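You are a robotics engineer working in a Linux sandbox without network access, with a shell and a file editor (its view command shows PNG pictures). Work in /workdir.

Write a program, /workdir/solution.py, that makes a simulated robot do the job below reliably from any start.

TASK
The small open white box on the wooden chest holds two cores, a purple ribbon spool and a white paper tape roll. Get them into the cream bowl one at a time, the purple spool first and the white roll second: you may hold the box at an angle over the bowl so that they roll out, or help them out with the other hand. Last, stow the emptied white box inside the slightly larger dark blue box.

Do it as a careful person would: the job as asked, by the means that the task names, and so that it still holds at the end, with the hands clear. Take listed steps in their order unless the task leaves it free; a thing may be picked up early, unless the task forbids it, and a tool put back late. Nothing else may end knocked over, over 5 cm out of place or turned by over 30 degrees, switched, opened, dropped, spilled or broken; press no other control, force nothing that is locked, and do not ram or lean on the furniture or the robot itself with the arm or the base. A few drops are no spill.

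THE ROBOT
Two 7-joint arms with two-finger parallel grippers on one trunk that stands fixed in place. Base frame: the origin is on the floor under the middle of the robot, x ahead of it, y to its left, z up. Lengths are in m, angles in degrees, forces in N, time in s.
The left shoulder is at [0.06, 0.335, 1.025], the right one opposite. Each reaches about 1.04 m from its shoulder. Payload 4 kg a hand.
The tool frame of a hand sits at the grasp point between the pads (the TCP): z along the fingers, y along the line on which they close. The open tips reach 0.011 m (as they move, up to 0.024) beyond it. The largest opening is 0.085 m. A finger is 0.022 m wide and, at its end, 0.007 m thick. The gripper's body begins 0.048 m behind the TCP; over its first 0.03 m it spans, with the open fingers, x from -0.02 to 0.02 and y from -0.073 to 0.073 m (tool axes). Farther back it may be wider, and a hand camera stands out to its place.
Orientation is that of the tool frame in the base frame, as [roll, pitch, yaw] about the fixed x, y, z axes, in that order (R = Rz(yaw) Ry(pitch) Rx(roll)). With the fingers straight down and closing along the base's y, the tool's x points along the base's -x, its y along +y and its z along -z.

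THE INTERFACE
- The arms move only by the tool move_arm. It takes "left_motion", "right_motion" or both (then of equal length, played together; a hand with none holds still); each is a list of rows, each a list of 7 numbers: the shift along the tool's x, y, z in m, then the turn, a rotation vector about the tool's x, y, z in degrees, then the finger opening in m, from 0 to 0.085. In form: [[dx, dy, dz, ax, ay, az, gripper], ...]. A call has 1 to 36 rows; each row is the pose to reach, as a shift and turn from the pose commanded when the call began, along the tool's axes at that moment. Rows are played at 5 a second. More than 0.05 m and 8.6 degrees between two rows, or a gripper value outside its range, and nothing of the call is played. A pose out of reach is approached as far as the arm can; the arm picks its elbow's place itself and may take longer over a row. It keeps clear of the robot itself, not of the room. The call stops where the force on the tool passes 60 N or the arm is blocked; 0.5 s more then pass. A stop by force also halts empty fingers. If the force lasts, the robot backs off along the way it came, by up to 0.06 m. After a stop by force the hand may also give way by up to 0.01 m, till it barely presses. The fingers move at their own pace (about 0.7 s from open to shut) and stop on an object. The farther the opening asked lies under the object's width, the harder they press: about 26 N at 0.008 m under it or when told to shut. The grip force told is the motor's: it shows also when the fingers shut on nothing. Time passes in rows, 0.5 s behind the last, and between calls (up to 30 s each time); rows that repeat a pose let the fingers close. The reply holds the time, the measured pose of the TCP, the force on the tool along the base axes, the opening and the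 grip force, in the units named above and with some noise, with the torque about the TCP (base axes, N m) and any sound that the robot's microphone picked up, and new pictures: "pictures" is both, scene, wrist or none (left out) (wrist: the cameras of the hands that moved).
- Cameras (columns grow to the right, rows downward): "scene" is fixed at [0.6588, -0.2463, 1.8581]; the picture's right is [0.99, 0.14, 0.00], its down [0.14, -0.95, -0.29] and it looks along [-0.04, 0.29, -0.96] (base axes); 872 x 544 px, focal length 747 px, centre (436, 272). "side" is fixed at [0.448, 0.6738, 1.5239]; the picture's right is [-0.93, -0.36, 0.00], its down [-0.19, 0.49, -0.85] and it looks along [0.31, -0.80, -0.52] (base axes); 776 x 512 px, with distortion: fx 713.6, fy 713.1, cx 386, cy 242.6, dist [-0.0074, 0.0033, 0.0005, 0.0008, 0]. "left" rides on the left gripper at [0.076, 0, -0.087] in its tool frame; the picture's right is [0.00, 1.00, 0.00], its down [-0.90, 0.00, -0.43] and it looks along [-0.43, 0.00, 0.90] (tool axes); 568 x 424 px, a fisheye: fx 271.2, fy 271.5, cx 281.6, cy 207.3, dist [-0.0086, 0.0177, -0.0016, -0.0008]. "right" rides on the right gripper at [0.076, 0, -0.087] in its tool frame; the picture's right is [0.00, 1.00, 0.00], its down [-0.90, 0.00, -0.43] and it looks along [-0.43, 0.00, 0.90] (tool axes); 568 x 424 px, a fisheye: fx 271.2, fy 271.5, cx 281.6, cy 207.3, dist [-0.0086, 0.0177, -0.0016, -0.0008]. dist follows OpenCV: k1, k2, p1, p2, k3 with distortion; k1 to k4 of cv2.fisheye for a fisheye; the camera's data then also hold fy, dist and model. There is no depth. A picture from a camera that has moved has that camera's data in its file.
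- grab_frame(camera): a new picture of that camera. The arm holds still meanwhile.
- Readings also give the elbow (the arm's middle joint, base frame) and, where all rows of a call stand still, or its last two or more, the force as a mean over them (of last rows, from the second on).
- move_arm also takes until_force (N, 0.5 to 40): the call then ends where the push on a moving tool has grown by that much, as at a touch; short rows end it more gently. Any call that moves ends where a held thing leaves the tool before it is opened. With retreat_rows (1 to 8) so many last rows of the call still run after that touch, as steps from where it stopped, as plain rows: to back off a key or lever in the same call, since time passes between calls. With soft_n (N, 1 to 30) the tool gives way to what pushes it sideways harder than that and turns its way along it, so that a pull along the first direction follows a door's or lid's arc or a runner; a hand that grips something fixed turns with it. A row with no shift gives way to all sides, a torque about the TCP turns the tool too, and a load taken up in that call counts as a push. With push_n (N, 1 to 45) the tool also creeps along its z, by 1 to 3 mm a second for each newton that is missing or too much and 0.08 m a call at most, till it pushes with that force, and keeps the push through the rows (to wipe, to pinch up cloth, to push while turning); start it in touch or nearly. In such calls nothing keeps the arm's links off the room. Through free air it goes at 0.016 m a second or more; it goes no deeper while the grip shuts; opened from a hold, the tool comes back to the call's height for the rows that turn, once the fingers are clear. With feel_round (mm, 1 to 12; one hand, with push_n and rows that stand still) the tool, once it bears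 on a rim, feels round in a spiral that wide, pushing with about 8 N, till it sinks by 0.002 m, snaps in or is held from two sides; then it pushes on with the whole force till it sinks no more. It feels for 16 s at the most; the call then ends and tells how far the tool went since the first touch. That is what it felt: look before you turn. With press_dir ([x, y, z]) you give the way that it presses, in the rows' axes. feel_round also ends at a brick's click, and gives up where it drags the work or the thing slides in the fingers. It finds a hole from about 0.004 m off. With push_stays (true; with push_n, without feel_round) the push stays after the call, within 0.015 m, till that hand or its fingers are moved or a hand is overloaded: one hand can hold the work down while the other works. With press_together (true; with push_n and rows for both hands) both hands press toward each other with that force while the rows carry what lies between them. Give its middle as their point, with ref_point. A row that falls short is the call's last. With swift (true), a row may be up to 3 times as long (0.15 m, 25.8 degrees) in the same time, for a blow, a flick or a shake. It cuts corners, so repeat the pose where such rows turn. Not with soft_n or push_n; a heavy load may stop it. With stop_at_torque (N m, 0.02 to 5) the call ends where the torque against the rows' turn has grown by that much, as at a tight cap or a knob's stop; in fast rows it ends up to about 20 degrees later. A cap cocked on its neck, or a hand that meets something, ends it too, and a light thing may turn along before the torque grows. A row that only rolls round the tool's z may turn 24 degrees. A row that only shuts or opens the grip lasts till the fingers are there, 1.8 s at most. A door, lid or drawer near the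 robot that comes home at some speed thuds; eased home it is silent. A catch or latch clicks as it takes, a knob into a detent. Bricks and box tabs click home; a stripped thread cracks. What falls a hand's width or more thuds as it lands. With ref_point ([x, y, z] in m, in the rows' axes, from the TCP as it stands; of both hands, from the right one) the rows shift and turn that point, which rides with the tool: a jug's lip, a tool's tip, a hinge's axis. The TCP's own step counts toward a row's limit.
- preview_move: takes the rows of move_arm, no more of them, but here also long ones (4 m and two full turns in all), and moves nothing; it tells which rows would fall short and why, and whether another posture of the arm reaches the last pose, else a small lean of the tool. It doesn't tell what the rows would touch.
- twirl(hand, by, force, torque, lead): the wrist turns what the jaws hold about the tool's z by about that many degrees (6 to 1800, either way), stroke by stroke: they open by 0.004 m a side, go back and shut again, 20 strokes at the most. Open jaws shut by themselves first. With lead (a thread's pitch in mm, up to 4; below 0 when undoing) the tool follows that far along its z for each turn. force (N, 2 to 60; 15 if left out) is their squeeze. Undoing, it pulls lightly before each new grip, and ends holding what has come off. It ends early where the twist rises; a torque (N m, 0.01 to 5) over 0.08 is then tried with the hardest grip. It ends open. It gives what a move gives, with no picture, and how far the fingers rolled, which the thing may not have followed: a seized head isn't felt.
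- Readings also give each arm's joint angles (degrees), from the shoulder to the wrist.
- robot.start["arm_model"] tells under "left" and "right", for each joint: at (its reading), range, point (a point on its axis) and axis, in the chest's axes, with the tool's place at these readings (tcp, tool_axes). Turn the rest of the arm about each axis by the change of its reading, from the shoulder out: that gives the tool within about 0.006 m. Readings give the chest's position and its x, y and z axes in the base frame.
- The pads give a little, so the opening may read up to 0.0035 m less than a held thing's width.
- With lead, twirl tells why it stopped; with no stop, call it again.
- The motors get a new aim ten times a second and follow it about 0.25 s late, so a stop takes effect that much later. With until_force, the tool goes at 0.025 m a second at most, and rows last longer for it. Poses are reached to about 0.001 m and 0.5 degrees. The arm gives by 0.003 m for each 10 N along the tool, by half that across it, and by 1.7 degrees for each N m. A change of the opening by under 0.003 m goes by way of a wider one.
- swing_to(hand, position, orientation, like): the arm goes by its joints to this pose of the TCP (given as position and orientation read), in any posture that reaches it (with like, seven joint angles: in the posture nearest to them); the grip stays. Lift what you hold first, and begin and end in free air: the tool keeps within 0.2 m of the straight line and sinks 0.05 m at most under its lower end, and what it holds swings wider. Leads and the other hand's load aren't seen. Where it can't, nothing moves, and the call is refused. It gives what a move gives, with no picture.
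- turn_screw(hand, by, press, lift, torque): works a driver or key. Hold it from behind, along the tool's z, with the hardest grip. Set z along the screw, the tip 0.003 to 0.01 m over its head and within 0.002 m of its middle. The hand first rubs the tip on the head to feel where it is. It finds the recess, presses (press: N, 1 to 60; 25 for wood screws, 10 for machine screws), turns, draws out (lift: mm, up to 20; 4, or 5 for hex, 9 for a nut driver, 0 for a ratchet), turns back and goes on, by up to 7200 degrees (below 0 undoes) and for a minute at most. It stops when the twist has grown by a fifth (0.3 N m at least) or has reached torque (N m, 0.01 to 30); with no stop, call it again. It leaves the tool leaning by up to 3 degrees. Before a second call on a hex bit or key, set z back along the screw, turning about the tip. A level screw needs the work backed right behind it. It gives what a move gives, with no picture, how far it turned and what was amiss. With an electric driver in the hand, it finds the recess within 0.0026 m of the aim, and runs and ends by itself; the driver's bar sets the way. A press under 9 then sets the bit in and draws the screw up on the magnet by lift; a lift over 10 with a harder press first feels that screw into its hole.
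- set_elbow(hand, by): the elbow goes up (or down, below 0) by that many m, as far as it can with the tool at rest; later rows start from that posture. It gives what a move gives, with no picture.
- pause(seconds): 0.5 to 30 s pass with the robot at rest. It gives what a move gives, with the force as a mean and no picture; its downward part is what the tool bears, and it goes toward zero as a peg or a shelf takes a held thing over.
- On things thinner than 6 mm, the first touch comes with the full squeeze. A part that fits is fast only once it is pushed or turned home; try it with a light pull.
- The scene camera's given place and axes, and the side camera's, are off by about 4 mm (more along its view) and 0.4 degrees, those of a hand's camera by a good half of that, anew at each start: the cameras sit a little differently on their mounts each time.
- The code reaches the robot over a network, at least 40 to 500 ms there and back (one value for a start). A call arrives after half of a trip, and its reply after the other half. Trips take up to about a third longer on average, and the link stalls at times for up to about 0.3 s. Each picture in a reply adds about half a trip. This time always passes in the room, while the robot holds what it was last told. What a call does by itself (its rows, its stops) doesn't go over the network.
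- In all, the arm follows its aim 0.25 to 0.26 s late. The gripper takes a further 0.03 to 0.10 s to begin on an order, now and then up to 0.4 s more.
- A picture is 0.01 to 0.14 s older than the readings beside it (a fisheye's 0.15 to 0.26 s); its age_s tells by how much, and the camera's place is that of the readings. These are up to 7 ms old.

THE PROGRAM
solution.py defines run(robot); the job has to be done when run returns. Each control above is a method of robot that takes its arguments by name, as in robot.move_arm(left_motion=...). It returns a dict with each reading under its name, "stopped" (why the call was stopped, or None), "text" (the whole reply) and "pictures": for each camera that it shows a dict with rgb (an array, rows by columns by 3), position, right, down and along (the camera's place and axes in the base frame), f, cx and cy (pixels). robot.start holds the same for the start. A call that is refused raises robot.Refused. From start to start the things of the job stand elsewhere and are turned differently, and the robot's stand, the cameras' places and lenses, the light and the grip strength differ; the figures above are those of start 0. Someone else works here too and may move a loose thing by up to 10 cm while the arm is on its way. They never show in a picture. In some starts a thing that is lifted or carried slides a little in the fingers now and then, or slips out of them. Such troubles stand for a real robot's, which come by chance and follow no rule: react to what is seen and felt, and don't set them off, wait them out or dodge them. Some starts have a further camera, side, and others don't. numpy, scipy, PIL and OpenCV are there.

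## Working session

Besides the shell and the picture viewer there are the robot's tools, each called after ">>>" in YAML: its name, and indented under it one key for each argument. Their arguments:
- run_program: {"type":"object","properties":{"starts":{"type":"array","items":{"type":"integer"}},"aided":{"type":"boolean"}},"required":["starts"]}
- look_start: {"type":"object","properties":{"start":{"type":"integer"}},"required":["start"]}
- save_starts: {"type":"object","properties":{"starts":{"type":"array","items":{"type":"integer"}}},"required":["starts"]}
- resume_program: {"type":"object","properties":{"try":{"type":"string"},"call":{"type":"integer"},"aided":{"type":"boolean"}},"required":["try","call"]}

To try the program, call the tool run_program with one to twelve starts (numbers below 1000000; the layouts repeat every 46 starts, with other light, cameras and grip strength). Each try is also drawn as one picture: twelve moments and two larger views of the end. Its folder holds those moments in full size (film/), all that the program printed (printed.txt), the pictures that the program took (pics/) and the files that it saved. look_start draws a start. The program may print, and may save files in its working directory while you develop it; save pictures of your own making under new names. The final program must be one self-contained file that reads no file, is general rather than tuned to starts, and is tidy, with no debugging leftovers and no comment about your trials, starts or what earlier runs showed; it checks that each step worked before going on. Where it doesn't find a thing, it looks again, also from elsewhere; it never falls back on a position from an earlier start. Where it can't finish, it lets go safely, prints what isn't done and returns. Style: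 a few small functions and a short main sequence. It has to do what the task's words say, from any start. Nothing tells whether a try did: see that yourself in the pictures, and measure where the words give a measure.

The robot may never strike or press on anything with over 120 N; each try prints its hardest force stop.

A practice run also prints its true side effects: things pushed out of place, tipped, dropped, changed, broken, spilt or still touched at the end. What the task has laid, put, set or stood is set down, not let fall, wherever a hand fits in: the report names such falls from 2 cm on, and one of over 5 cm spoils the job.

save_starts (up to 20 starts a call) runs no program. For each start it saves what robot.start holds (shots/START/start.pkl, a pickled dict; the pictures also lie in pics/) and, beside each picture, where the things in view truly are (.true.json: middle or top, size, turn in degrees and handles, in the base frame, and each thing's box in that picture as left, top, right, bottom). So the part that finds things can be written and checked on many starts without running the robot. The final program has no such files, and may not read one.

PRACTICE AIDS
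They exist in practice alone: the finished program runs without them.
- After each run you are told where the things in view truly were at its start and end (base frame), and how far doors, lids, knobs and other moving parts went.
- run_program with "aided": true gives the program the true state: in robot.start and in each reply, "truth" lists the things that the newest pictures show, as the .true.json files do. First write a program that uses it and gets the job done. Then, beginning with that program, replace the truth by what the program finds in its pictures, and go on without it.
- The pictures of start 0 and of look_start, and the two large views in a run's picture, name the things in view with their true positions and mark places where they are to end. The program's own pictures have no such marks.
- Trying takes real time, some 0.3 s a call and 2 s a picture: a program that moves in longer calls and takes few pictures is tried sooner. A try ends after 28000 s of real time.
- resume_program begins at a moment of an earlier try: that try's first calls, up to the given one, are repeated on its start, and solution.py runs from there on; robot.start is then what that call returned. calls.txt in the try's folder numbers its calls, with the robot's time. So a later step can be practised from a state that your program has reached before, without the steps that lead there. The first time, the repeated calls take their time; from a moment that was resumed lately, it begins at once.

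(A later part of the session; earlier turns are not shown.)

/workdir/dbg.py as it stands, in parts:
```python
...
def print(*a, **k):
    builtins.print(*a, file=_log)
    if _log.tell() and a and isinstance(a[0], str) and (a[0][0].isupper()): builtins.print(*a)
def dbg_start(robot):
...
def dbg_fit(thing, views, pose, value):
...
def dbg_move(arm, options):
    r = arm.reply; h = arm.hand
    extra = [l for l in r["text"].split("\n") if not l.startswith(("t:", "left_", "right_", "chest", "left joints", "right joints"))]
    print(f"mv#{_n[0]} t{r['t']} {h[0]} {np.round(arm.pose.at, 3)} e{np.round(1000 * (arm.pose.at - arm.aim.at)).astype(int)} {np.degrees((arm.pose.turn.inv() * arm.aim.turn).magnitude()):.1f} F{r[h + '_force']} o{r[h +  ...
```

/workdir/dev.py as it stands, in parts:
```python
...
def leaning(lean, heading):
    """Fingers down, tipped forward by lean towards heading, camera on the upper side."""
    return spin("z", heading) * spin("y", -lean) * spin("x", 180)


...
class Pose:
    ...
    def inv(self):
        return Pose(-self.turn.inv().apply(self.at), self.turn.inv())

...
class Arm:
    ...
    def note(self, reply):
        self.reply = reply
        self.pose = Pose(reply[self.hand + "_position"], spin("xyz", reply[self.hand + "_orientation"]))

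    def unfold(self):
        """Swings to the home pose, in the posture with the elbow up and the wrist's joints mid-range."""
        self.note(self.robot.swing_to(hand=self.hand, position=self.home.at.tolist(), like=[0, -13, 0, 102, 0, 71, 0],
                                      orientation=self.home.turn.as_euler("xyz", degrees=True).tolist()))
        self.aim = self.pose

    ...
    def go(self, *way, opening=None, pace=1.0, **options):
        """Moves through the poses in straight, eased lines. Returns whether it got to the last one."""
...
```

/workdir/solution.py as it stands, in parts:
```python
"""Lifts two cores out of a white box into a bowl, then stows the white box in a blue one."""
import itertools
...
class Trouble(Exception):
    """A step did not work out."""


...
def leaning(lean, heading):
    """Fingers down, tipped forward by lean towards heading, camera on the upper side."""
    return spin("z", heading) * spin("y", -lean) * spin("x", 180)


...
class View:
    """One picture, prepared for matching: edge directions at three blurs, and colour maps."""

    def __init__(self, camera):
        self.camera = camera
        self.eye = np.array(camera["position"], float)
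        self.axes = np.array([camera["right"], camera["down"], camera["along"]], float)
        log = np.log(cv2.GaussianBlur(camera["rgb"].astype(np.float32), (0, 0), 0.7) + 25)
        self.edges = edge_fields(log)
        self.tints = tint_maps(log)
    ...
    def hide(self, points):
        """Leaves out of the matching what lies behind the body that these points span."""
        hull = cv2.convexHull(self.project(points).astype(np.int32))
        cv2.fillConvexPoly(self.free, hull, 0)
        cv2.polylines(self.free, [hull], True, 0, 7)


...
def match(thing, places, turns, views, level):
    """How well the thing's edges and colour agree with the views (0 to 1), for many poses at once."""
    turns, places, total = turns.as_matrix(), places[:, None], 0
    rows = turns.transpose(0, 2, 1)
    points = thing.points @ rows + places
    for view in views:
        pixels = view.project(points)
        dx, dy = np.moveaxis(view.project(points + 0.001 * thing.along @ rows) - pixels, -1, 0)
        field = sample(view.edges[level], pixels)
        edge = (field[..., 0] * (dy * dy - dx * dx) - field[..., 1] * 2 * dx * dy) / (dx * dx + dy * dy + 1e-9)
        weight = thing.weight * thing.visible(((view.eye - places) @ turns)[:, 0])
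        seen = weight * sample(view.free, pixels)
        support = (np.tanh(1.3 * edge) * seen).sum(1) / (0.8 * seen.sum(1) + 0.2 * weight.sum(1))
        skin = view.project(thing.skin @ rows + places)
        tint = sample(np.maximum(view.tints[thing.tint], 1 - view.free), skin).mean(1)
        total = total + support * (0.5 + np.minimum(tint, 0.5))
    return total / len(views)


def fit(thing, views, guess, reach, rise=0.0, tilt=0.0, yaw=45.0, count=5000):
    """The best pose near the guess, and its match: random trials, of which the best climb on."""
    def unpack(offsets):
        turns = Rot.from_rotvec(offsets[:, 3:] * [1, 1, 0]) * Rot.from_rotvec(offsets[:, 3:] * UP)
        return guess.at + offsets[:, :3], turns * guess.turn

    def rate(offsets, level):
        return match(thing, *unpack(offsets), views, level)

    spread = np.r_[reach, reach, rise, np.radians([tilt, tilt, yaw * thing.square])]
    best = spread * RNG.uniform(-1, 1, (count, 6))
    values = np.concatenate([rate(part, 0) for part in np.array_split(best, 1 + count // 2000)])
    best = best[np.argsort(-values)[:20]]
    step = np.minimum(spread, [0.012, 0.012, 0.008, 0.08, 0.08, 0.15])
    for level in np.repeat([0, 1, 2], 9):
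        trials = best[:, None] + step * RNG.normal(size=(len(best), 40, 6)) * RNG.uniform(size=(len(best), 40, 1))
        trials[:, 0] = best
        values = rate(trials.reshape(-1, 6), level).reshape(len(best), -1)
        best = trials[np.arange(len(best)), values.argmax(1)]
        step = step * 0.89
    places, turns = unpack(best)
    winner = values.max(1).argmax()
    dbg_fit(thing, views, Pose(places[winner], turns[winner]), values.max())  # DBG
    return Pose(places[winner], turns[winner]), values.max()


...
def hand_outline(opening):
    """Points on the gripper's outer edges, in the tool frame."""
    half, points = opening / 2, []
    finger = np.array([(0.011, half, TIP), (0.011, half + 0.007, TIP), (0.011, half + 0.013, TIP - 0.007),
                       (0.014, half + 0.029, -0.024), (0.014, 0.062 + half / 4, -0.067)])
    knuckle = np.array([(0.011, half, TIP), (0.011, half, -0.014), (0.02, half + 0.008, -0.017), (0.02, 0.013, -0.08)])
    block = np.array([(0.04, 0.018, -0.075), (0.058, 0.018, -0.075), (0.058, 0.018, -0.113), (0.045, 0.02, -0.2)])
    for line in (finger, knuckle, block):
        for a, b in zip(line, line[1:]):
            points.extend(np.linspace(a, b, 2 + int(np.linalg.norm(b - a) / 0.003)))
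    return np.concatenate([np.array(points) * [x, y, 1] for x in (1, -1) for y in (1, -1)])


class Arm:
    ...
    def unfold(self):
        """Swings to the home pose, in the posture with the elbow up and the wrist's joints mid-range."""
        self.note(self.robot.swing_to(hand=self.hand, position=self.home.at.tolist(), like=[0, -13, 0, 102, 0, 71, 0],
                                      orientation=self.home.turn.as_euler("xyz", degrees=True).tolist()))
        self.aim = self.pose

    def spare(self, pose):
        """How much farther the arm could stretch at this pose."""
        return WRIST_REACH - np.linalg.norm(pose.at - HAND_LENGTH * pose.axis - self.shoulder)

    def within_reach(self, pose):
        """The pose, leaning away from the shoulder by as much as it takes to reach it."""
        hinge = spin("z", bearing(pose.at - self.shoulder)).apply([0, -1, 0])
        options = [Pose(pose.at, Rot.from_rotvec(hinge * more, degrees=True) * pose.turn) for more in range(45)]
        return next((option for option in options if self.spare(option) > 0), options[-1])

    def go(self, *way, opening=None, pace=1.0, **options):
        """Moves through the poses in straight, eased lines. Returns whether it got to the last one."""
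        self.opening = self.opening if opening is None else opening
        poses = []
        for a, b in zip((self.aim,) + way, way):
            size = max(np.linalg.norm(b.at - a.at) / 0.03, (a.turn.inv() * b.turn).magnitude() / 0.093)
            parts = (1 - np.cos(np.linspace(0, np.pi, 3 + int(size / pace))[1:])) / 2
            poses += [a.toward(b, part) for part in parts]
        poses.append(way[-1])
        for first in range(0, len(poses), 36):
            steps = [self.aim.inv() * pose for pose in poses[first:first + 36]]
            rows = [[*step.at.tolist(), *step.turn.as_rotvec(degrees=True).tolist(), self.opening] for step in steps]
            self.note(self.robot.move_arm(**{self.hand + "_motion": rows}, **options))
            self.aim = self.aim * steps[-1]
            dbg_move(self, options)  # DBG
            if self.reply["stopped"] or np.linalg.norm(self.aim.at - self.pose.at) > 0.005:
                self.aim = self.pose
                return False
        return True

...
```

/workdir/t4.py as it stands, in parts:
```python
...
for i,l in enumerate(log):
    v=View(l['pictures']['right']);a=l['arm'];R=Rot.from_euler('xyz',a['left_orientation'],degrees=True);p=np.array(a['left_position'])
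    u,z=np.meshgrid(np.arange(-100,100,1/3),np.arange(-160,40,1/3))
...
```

View /workdir/v/m.png

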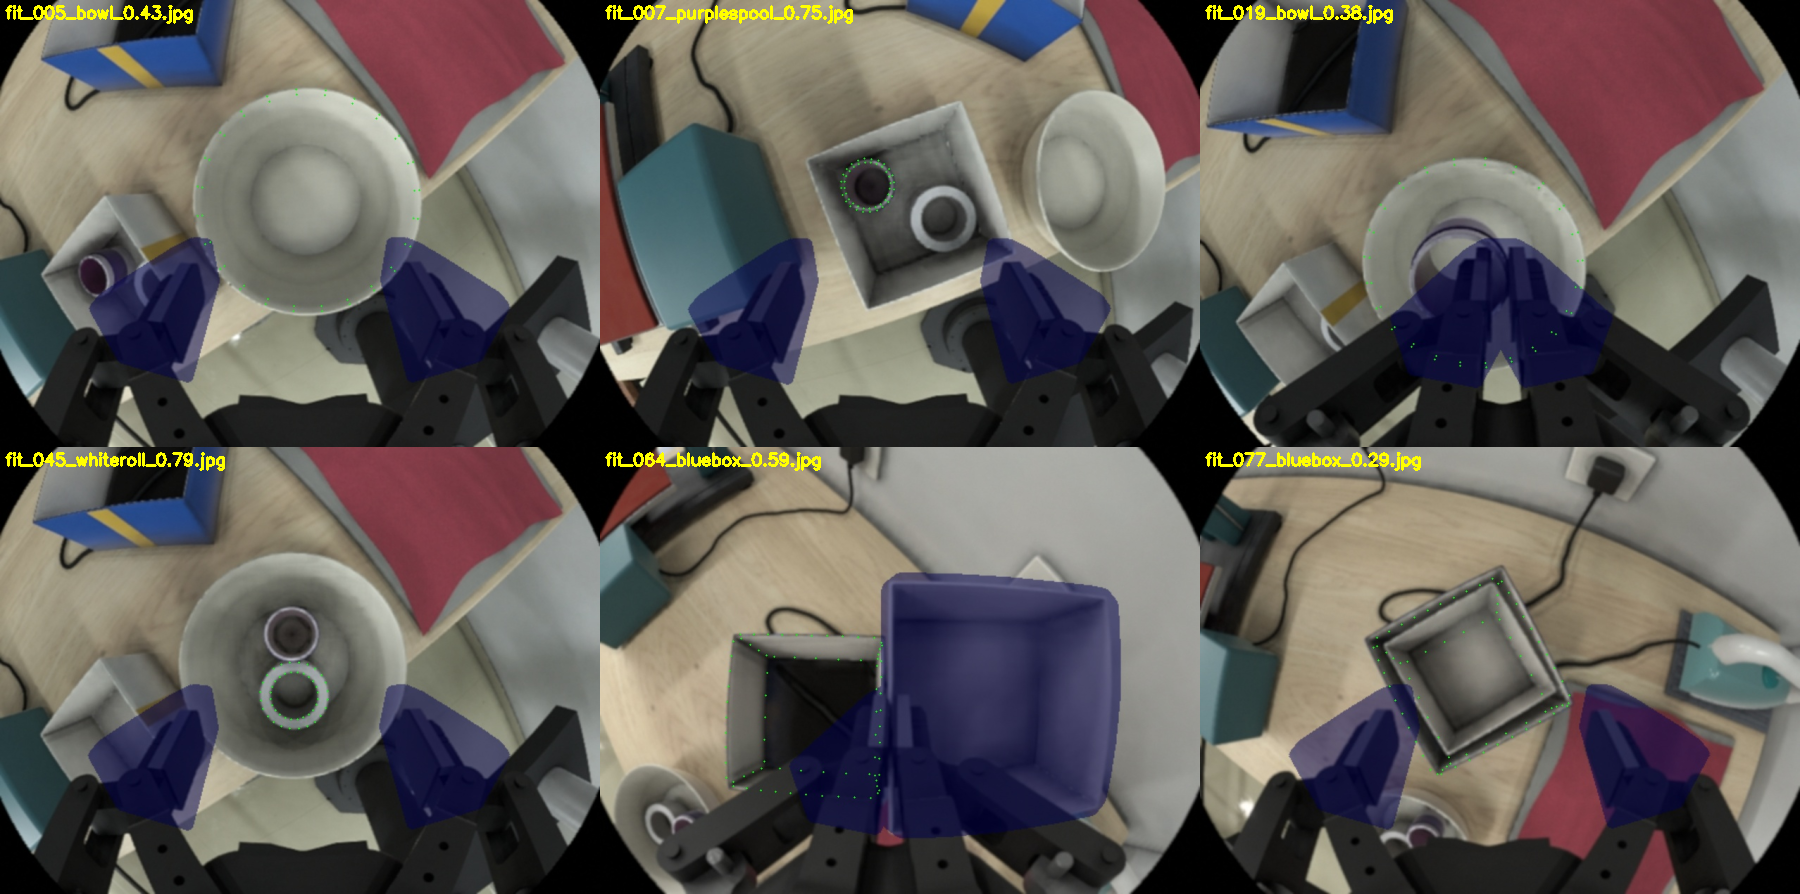

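```bash
cd /workdir/runs/008_start0 && ls pics | head -12; cat pics/$(ls pics | grep json | sed -n 6p) | head -c 900; echo; head -8 calls.txt | cut -c1-200; cat printed.txt | cut -c1-300 | head; sed -n 70,100p log.txt | cut -c1-220
```

```text
000_left.json
000_left.png
000_right.json
000_right.png
000_scene.json
000_scene.png
000_side.json
000_side.png
005_scene.json
005_scene.png
008_left.json
008_left.png
{"position": [0.6102, -0.0761, 1.1253], "right": [-0.5987, -0.801, -0.001], "down": [-0.7973, 0.5958, 0.0972], "along": [-0.0773, 0.059, -0.9953], "f": 271.2, "cx": 281.6, "cy": 207.3, "fy": 271.5, "dist": [-0.0086, 0.0177, -0.0016, -0.0008], "model": "fisheye", "age_s": 0.169}
1 9.0 s swing_to
2 17.6 s swing_to
3 17.8 s grab_frame
4 24.9 s move_arm
5 25.1 s grab_frame
6 27.9 s move_arm
7 28.0 s grab_frame
8 31.8 s move_arm
Traceback (most recent call last):
  File "solution.py", line 489, in run
    stow(job, arm)
    ~~~~^^^^^^^^^^
  File "solution.py", line 474, in stow
    views = find(job, arm, job.blue)
mv#67 t129.9 r [ 0.78  -0.052  1.016] e[ 0 -2 -1] 0.2 F[-0.1, 0.0, -0.7] o0.0027 g20.4 j4:46 3
mv#69 t132.8 r [ 0.79  -0.054  0.976] e[-1  0  0] 0.1 F[-0.3, 0.2, 0.1] o0.0027 g20.2 j4:40 3
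mv#71 t134.3 r [ 0.79  -0.055  0.975] e[-1  0  0] 0.1 F[-1.0, -0.7, -0.6] o0.0099 g0.0 j4:40 
mv#73 t136.7 r [ 0.791 -0.057  1.066] e[ 0 -2  1] 0.3 F[0.8, 0.6, -0.3] o0.0099 g0.0 j4:22 
mv#74 t139.0 r [ 0.784 -0.059  1.102] e[0 0 1] 0.2 F[-0.5, 0.6, -0.3] o0.085 g0.1 j4:31 
mv#76 t140.8 r [ 0.804 -0.115  1.101] e[1 1 0] 0.2 F[0.9, -0.6, -0.1] o0.085 g0.1 j4:30 
  fit#77 find blue box v0.29 [ 0.823 -0.077  0.905] tilt 7.4 yaw 47 err [-13   0  -7] tilt* 7 yawerr 1.2
mv#78 t144.2 r [ 0.786 -0.059  1.101] e[2 0 0] 0.2 F[0.3, -0.4, -0.4] o0.085 g0.1 j4:30 
mv#80 t146.2 r [ 0.804 -0.117  1.099] e[ 1 -1 -2] 0.2 F[0.2, 0.4, 0.3] o0.085 g0.1 j4:31 
  fit#81 find blue box v0.30 [ 0.82  -0.077  0.894] tilt 6.6 yaw -43 err [-16   0 -18] tilt* 7 yawerr 1.1
mv#82 t149.7 r [ 0.784 -0.06   1.099] e[ 1  0 -2] 0.2 F[1.3, -0.2, 0.6] o0.085 g0.0 j4:31 
mv#84 t151.5 r [ 0.805 -0.117  1.1  ] e[ 2 -1 -1] 0.2 F[-0.9, 0.3, 0.1] o0.085 g0.1 j4:30 
  fit#85 find blue box v0.30 [ 0.82  -0.074  0.907] tilt 9.5 yaw 48 err [-16   3  -5] tilt* 7 yawerr 2.4
mv#86 t154.7 r [ 0.784 -0.06   1.101] e[ 1 -1  0] 0.1 F[0.6, 0.3, 0.2] o0.085 g0.0 j4:31 
mv#88 t156.5 r [ 0.804 -0.118  1.102] e[ 1 -2  0] 0.2 F[-0.6, 0.2, 0.3] o0.085 g0.1 j4:30 
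  fit#89 find blue box v0.31 [ 0.821 -0.078  0.896] tilt 6.9 yaw -43 err [-15  -1 -16] tilt* 7 yawerr 1.0
```

```bash
cd /workdir && cat dev.py dbg.py > solution.py && cat >> solution.py <<'EOF'

def run(robot):
    dbg_start(robot)
    arm = Arm(robot, "left"); arm.unfold()
    turn = leaning(0, -90)
    arm.go(Pose([0.47, 0.1, 1.0], turn), opening=0.0)
    arm.go(Pose([0.47, 0.1, 0.87], turn), until_force=3)
    arm.go(Pose([0.60, 0.1, 0.87], turn), until_force=3)
    x0 = arm.pose.at[0]
    for d in (0.003, 0.007, 0.012, 0.017, 0.022, 0.027, 0.032, 0.04, 0.05):
        back = 0.008 + 0.5 * d
        arm.go(Pose([x0 - back, 0.1, arm.aim.at[2]], turn))
        arm.go(Pose([x0 - back, 0.1, 0.874 - d], turn), until_force=3)
        step = arm.aim.turn.inv().apply([0.001, 0, 0])
        r = robot.move_arm(left_motion=[[*(step * (k + 1)).tolist(), 0, 0, 0, 0.0] for k in range(36)], until_force=2.5)
        arm.note(r); arm.aim = arm.pose
        print("Depth", round(0.874 - arm.pose.at[2], 4), "x", round(x0 - arm.pose.at[0], 4), r["left_force"], bool(r["stopped"]))
    arm.go(arm.aim + [-0.03, 0, 0.1])
EOF
```

```text
(no output)
```

>>> run_program:
  starts: [0]
  aided: true

```text
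start 0: the program ran to its end; ended at 80 s after 32 calls; force stops 0; side effects: none; picture: runs/011_start0/film.png
truly, at the start (base frame, m): purple ribbon spool middle [0.667, 0.127, 0.88], turned 180.0 degrees; scrap bowl middle [0.599, -0.077, 0.888], turned -5.0 degrees; white tape roll middle [0.618, 0.078, 0.872], turned 180.0 degrees; small white gift box middle [0.64, 0.1, 0.894], turned 180.0 degrees; small blue gift box middle [0.839, -0.076, 0.911], turned 49.0 degrees; heat press power key middle [0.618, 0.3, 0.88], slid to -0.0 (shut 0.0, open 0.002)
truly, at the end (base frame, m): purple ribbon spool middle [0.67, 0.126, 0.88], turned -180.0 degrees; scrap bowl middle [0.599, -0.077, 0.888], turned -5.0 degrees; white tape roll middle [0.621, 0.077, 0.872], turned -180.0 degrees; small white gift box middle [0.643, 0.099, 0.894], turned -180.0 degrees; small blue gift box middle [0.839, -0.076, 0.911], turned 49.0 degrees; heat press power key middle [0.618, 0.3, 0.88], slid to -0.0 (shut 0.0, open 0.002); top paper chest drawer middle [0.735, 0.07, 0.731], slid to 0.0 (shut 0.0, open 0.453); second paper chest drawer middle [0.735, 0.07, 0.584], slid to 0.0 (shut 0.0, open 0.453); heat press middle [0.788, 0.43, 0.945], turned -90.0 degrees
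truly, parts that move: heat press power key slides from 0 (shut) to 2 (open) mm: -0 at the start, -0 to -0 on the way, -0 at the end; top paper chest drawer slides from 0 (shut) to 453 (open) mm: 0 at the start, 0 to 0 on the way, 0 at the end; second paper chest drawer slides from 0 (shut) to 453 (open) mm: 0 at the start, 0 to 0 on the way, 0 at the end
Depth 0.0009 x -0.0007 [-1.5, 0.4, -0.1] True
Depth 0.0069 x 0.0049 [-0.5, 0.1, 0.4] True
Depth 0.0131 x 0.0066 [-0.7, -1.1, -0.9] True
Depth 0.0164 x 0.0066 [-0.8, -0.4, 0.6] True
Depth 0.0215 x 0.0067 [-0.5, 0.9, -0.5] True
Depth 0.0273 x 0.0066 [-0.1, -1.1, -0.4] True
Depth 0.0323 x 0.0072 [-0.3, -0.6, -0.6] True
Depth 0.0395 x 0.0098 [-0.4, 0.3, 1.2] True
Depth 0.0511 x 0.0271 [-0.6, 0.9, -1.0] True
```

```bash
cd /workdir && cp dev.py dev_old1.py && cat > dev.py <<'EOF'
"""Lifts two cores out of a white box into a bowl, then stows the white box in a blue one."""
import itertools

import cv2
import numpy as np
from scipy.spatial.transform import Rotation as Rot

CHEST_TOP = 0.85
WORKPLACE = np.array([0.78, 0.0, CHEST_TOP])
UP = np.array([0.0, 0.0, 1.0])
OPEN, TIP, FINGER_HALF_WIDTH = 0.085, 0.023, 0.011
CAMERA_AT, CAMERA_LOOKS = np.array([0.076, 0, -0.087]), np.array([-0.43, 0, 0.9])
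HAND_LENGTH, WRIST_REACH = 0.31, 0.722
SEEN, CLEARLY_SEEN = 0.35, 0.62
TRIES = 6
RNG = np.random.default_rng(0)


class Trouble(Exception):
    """A step did not work out."""


# ---------------------------------------------------------------- geometry

def spin(axis, degrees):
    return Rot.from_euler(axis, degrees, degrees=True)


def leaning(lean, heading=0):
    """Fingers down, tipped forward by lean towards heading, camera on the upper side."""
    return spin("z", heading) * spin("y", -lean) * spin("x", 180)


def bearing(vector):
    return np.degrees(np.arctan2(vector[1], vector[0]))


def apart(a, b):
    """The distance between two places, seen from above."""
    return np.linalg.norm((a - b)[:2])


class Pose:
    def __init__(self, at=(0, 0, 0), turn=Rot.identity()):
        self.at, self.turn = np.array(at, float), turn

    def __mul__(self, other):
        return Pose(self(other.at), self.turn * other.turn)

    def __add__(self, shift):
        return Pose(self.at + shift, self.turn)

    def __call__(self, points):
        return self.turn.apply(points) + self.at

    def inv(self):
        return Pose(-self.turn.inv().apply(self.at), self.turn.inv())

    def toward(self, other, part):
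        turn = Rot.from_rotvec((self.turn.inv() * other.turn).as_rotvec() * part)
        return Pose(self.at + (other.at - self.at) * part, self.turn * turn)

    @property
    def axis(self):
        return self.turn.apply(UP)

    @property
    def tilt(self):
        return np.degrees(np.arccos(np.clip(self.axis[2], -1, 1)))


# ---------------------------------------------------------------- the things

class Thing:
    """A hollow thing. Its pose is that of the middle of its mouth, with z pointing out of the mouth.

    Its rests are the ways in which it may lie on the chest, the likeliest first:
    a pose, and by how much height, tilt and yaw may differ from that.
    """
    square = False

    def __init__(self, name, tint, half, height, wall):
        self.name, self.tint, self.half, self.height, self.wall = name, tint, half, height, wall
        self.pose = None
        self.rests = [(Pose(UP * height), 0, 0, 45 * self.square)]
        part, copies = self.edge_part()
        turns = spin("z", np.arange(copies) * 360 / copies).as_matrix().transpose(0, 2, 1)
        self.points, self.along = ((np.array(part)[:, i:i + 3] @ turns).reshape(-1, 3) for i in (0, 3))
        self.weight = np.tile(np.array(part)[:, 6], copies)
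        self.skin = np.array(list(itertools.product(*[(-half / 2, 0, half / 2)] * 2, [-height / 2])))

    @property
    def middle(self):
        return self.pose(UP * -self.height / 2)

    def edge_part(self):
        """Rows of (point, direction, weight) on its edges, and how often they repeat around the axis."""
        return [(self.half, 0, 0, 0, 1, 0, 1)], 48

    def visible(self, eyes):
        return np.ones((len(eyes), len(self.points)))

    def gap(self, points):
        """How near the points come to the wall; below 0 where one is in it."""
        x, y, z = self.pose.inv()(points).T
        radius = np.maximum(abs(x), abs(y)) if self.square else np.hypot(x, y)
        beside = abs(radius - self.half + self.wall / 2) - self.wall / 2
        return np.maximum(beside, abs(z + self.height / 2) - self.height / 2).min()


class Box(Thing):
    square = True

    def edge_part(self):
        half, spots = self.half - self.wall / 2, np.linspace(-0.9, 0.9, 10)
        rim = [(half, half * s, 0, 0, 1, 0, 1) for s in spots]
        foot = [(half, half * s, -self.height, 0, 1, 0, 0.6) for s in spots[1::2]]
        corner = [(half, half, -self.height * s, 0, 0, 1, 0.6) for s in (0.15, 0.4, 0.65, 0.9)]
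        return rim + foot + corner, 4

    def visible(self, eyes):
        flat, depth, eyes = self.points[:, :2], -self.points[:, 2:], eyes[:, None]
        in_mouth = flat + (eyes[..., :2] - flat) * depth / np.maximum(eyes[..., 2:] + depth, 1e-6)
        facing = (abs(flat) > self.half - self.wall) & (eyes[..., :2] * np.sign(flat) > self.half)
        return (abs(in_mouth).max(-1) < self.half) | facing.any(-1)


class Core(Thing):
    def __init__(self, *description):
        super().__init__(*description)
        lying = Pose(UP * (self.half + 0.01), spin("y", 90))
        self.rests = [(Pose(UP * (self.height + 0.004)), 0, 0, 0), (lying, 0.012, 15, 180),
                      (Pose(UP * (self.height + 0.02)), 0.02, 35, 0)]

    def edge_part(self):
        rings = [(radius, 0, z, 0, 1, 0, 1) for radius in (self.half, self.half - self.wall) for z in (0, -self.height)]
        flank = [(self.half, 0, -self.height * s, 0, 0, 1, 1.5) for s in (0.15, 0.4, 0.6, 0.85)]
        return rings + flank, 24

    def visible(self, eyes):
        flat, z = self.points[:, :2], self.points[:, 2]
        radius = np.linalg.norm(flat, axis=1)
        facing = eyes[:, :2] @ (flat / radius[:, None]).T - self.half
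        end_on = np.where(z == 0, eyes[:, 2:] > 0, eyes[:, 2:] < -self.height)
        grazing = abs(facing) < 0.13 * (np.linalg.norm(eyes[:, :2], axis=1, keepdims=True) - self.half)
        return np.where(self.along[:, 2] > 0, grazing, end_on | (facing > 0) & (radius > self.half - self.wall / 2))


# ---------------------------------------------------------------- seeing

class View:
    """One picture, prepared for matching: edge directions at three blurs, and colour maps."""

    def __init__(self, robot, name):
        self.camera = camera = robot.grab_frame(camera=name)["pictures"][name]
        self.eye = np.array(camera["position"], float)
        self.axes = np.array([camera["right"], camera["down"], camera["along"]], float)
        log = np.log(cv2.GaussianBlur(camera["rgb"].astype(np.float32), (0, 0), 0.7) + 25)
        self.edges = edge_fields(log)
        self.tints = tint_maps(log)
        self.free = np.ones(log.shape[:2], np.float32)

    def project(self, points):
        camera = self.camera
        x, y, z = np.moveaxis((points - self.eye) @ self.axes.T, -1, 0)
        k = camera.get("dist", np.zeros(4))
        if camera.get("model") == "fisheye":
            radius = np.hypot(x, y) + 1e-9
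            angle = np.arctan2(radius, z)
            scale = angle * np.polyval([k[3], k[2], k[1], k[0], 1], angle * angle) / radius
        else:
            z = np.maximum(z, 0.01)
            scale = np.polyval([k[1], k[0], 1], np.minimum((x * x + y * y) / (z * z), 1)) / z
        return np.stack([camera["cx"] + camera["f"] * scale * x,
                         camera["cy"] + camera.get("fy", camera["f"]) * scale * y], -1).astype(np.float32)

    def hide(self, points):
        """Leaves out of the matching what lies behind the body that these points span."""
        hull = cv2.convexHull(self.project(points).astype(np.int32))
        cv2.fillConvexPoly(self.free, hull, 0)
        cv2.polylines(self.free, [hull], True, 0, 7)


def edge_fields(log):
    red, green, blue = np.moveaxis(log, 2, 0)
    layers = np.dstack([log.mean(2), 2 * (red - blue), 1.2 * (red + blue - 2 * green)])
    gx, gy = (cv2.Scharr(layers, -1, *order) / 32 for order in ((1, 0), (0, 1)))
    field = np.dstack([(gx * gx - gy * gy).sum(2), 2 * (gx * gy).sum(2)])
    power = np.linalg.norm(field, axis=2)
    across = np.arctan2(field[..., 1], field[..., 0]) / 2
    rows, columns = np.indices(power.shape, np.float32)
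    for step in (1, -1):
        beside = cv2.remap(power, columns + step * np.cos(across), rows + step * np.sin(across), cv2.INTER_LINEAR)
        field[power < beside] = 0
    field /= power[..., None] + 0.02 ** 2
    return [cv2.GaussianBlur(field, (0, 0), blur) * (2.5 * blur) for blur in (6.0, 2.5, 1.0)]


def tint_maps(log):
    light = log.mean(2)
    middle = np.median(light)
    dark = np.clip((middle - 0.6 - light) / 0.3, 0, 1)
    red, blue = (c - np.median(c[light >= middle]) / 2 for c in (log[..., 0] - log[..., 1], log[..., 2] - log[..., 1]))
    return {"white": np.clip((0.2 - np.hypot(red, blue)) / 0.08, 0, 1) * (1 - dark),
            "blue": np.maximum(dark, np.clip((blue - 0.15) / 0.1, 0, 1)),
            "purple": np.clip((np.minimum(red, blue) - 0.02) / 0.08, 0, 1)}


def sample(image, pixels):
    return cv2.remap(image, pixels, None, cv2.INTER_LINEAR)


def match(thing, places, turns, views, level):
    """How well the thing's edges and colour agree with the views (0 to 1), for many poses at once."""
    turns, places, total = turns.as_matrix(), places[:, None], 0
    rows = turns.transpose(0, 2, 1)
    points = thing.points @ rows + places
    for view in views:
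        pixels = view.project(points)
        dx, dy = np.moveaxis(view.project(points + 0.001 * thing.along @ rows) - pixels, -1, 0)
        field = sample(view.edges[level], pixels)
        edge = (field[..., 0] * (dy * dy - dx * dx) - field[..., 1] * 2 * dx * dy) / (dx * dx + dy * dy + 1e-9)
        weight = thing.weight * thing.visible(((view.eye - places) @ turns)[:, 0])
        seen = weight * sample(view.free, pixels)
        support = (np.tanh(1.3 * edge) * seen).sum(1) / (0.8 * seen.sum(1) + 0.2 * weight.sum(1) + 1e-9)
        skin = view.project(thing.skin @ rows + places)
        tint = sample(np.maximum(view.tints[thing.tint], 1 - view.free), skin).mean(1)
        total = total + support * (0.5 + np.minimum(tint, 0.5))
    return total / len(views)


def fit(thing, views, guess, reach, rise=0.0, tilt=0.0, yaw=0.0):
    """The best pose near the guess, and its match: random trials, of which the best climb on."""
    def unpack(offsets):
        turns = Rot.from_rotvec(offsets[:, 3:] * [1, 1, 0]) * Rot.from_rotvec(offsets[:, 3:] * UP)
        return guess.at + offsets[:, :3], turns * guess.turn

    def rate(offsets, level):
        return match(thing, *unpack(offsets), views, level)

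    spread = np.r_[reach, reach, rise, np.radians([tilt, tilt, yaw])]
    batches = spread * RNG.uniform(-1, 1, (2 + int(reach * 70), 2000, 6))
    values = np.concatenate([rate(batch, 0) for batch in batches])
    best = batches.reshape(-1, 6)[np.argsort(-values)[:20]]
    step = np.minimum(spread, [0.012, 0.012, 0.008, 0.08, 0.08, 0.15])
    for level in np.repeat([0, 1, 2], 9):
        trials = best[:, None] + step * RNG.normal(size=(len(best), 40, 6)) * RNG.uniform(size=(len(best), 40, 1))
        trials[:, 0] = best
        values = rate(trials.reshape(-1, 6), level).reshape(len(best), -1)
        best = trials[np.arange(len(best)), values.argmax(1)]
        step = step * 0.89
    places, turns = unpack(best)
    winner = values.max(1).argmax()
    dbg_fit(thing, views, Pose(places[winner], turns[winner]), values.max())  # DBG
    return Pose(places[winner], turns[winner]), values.max()


def recognise(thing, views, near, reach):
    """The likeliest way in which the thing rests near that place, or None if nothing there matches."""
    best, best_value = None, SEEN
    for rank, (rest, *slack) in enumerate(thing.rests):
        pose, value = fit(thing, views, rest + [near[0], near[1], CHEST_TOP], reach, *slack)
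        if value - 0.07 * (rank > 0) > best_value:
            best, best_value = pose, value - 0.07 * (rank > 0)
        if best_value > CLEARLY_SEEN:
            break
    return best


def refine(thing, views, guess, *slack):
    """Sets the thing's pose from views in which it should be very near the guess."""
    pose, value = fit(thing, views, guess, *slack)
    if value < SEEN:
        raise Trouble(f"the {thing.name} is not where it was expected")
    thing.pose = pose


# ---------------------------------------------------------------- moving

def hand_outline(opening):
    """Points on the gripper's outer edges, in the tool frame."""
    half, wide, points = opening / 2, FINGER_HALF_WIDTH, []
    finger = np.array([(wide, half, TIP), (wide, half + 0.007, TIP), (wide, half + 0.014, 0.015), (wide, half + 0.014, -0.006),
                       (wide, half + 0.018, -0.016), (0.014, half + 0.033, -0.025), (0.014, 0.062 + half / 4, -0.067)])
    knuckle = np.array([(wide, half, TIP), (wide, half, -0.014), (0.02, half + 0.008, -0.017), (0.02, 0.013, -0.08)])
    block = np.array([(0.04, 0.018, -0.075), (0.058, 0.018, -0.075), (0.058, 0.018, -0.113), (0.045, 0.02, -0.2)])
    for line in (finger, knuckle, block):
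        for a, b in zip(line, line[1:]):
            points.extend(np.linspace(a, b, 2 + int(np.linalg.norm(b - a) / 0.002)))
    return np.concatenate([np.array(points) * [x, y, 1] for x in (1, -1) for y in (1, -1)])


class Arm:
    def __init__(self, robot, hand):
        self.robot, self.hand = robot, hand
        self.shoulder = np.array([0.06, 0.335 if hand == "left" else -0.335, 1.025])
        self.home = Pose(self.shoulder * [1, 0.9, 1] + [0.32, 0, 0.125], leaning(20))
        self.opening, self.load, self.width = OPEN, None, 0
        self.note(robot.start)
        self.aim = self.pose

    def note(self, reply):
        self.pose = Pose(reply[self.hand + "_position"], spin("xyz", reply[self.hand + "_orientation"]))
        self.fingers_apart, self.stopped = reply[self.hand + "_opening"], reply.get("stopped")
        self.reply = reply  # DBG

    def unfold(self):
        """Swings to the home pose, in the posture with the elbow up and the wrist's joints mid-range."""
        self.note(self.robot.swing_to(hand=self.hand, position=self.home.at.tolist(), like=[0, -13, 0, 102, 0, 71, 0],
                                      orientation=self.home.turn.as_euler("xyz", degrees=True).tolist()))
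        self.aim = self.pose

    def spare(self, pose):
        """How much farther the arm could stretch at this pose."""
        return WRIST_REACH - np.linalg.norm(pose.at - HAND_LENGTH * pose.axis - self.shoulder)

    def swerve(self, pose):
        """By how much the hand is turned away from the line in which the arm reaches out."""
        return abs((bearing(pose.turn.apply([0, -1, 0])) - 90 - bearing(pose.at - self.shoulder) + 180) % 360 - 180)

    def within_reach(self, pose):
        """The pose, leaning away from the shoulder by as much as it takes to reach it."""
        hinge = spin("z", bearing(pose.at - self.shoulder)).apply([0, -1, 0])
        options = [Pose(pose.at, Rot.from_rotvec(hinge * more, degrees=True) * pose.turn) for more in range(45)]
        return next((option for option in options if self.spare(option) > 0), options[-1])

    def at_height(self, pose, height):
        return self.within_reach(pose + UP * max(height - pose.at[2], 0))

    def go(self, *way, opening=None, **options):
        """Moves through the poses in straight, eased lines. Returns whether it got to the last one."""
        self.opening = self.opening if opening is None else opening
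        poses = []
        for a, b in zip((self.aim,) + way, way):
            size = max(np.linalg.norm(b.at - a.at) / 0.03, (a.turn.inv() * b.turn).magnitude() / 0.093)
            poses += [a.toward(b, (1 - np.cos(angle)) / 2) for angle in np.linspace(0, np.pi, 3 + int(size))[1:]]
        poses.append(way[-1])
        for first in range(0, len(poses), 36):
            steps = [self.aim.inv() * pose for pose in poses[first:first + 36]]
            rows = [[*step.at.tolist(), *step.turn.as_rotvec(degrees=True).tolist(), self.opening] for step in steps]
            self.note(self.robot.move_arm(**{self.hand + "_motion": rows}, **options))
            self.aim = self.aim * steps[-1]
            dbg_move(self, options)  # DBG
            arrived = not self.stopped and np.linalg.norm(self.aim.at - self.pose.at) < 0.006
            self.aim = self.aim if arrived else self.pose
            self.check_load()
            if not arrived:
                return False
        return True

    def must_go(self, *way, **options):
        if not self.go(*way, **options):
            raise Trouble(f"the {self.hand} arm did not get to its goal: {self.stopped or 'out of reach'}")

    def check_load(self):
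        if self.load and self.fingers_apart < 0.4 * self.width:
            lost, self.load = self.load, None
            lost.pose = self.pose * self.grip.inv()
            raise Trouble(f"the {lost.name} slipped out of the fingers")

    def travel(self, pose, opening=None):
        """Goes to a pose over the chest, rising clear of the things on it first."""
        over = [self.at_height(self.aim, CHEST_TOP + 0.15)] if self.aim.at[2] < CHEST_TOP + 0.13 else []
        self.must_go(*over)if over else None
        self.must_go(pose, opening=opening)

    def look(self):
        view = View(self.robot, self.hand)
        outline = hand_outline(self.fingers_apart)
        for side, (back, front) in itertools.product((1, -1), ((-0.03, TIP), (-0.06, -0.015))):
            view.hide(self.pose(outline[(outline[:, 1] * side >= 0) & (outline[:, 2] > back) & (outline[:, 2] <= front)]))
        return view

    def look_at(self, place, distance, aside=0.0):
        """Brings the hand camera before the place, as nearly over it as the arm's reach allows."""
        target = np.array([place[0], place[1], CHEST_TOP + 0.09])
        for lean in range(20, 72, 2):
            turn = leaning(lean, bearing(target - self.shoulder))
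            pose = Pose(target - turn.apply(CAMERA_AT + distance * CAMERA_LOOKS + [0, aside, 0]), turn)
            if self.spare(pose) > 0.005:
                break
        self.travel(pose, 0 if self.load else OPEN)
        return self.look()
EOF
```

```text
(no output)
```

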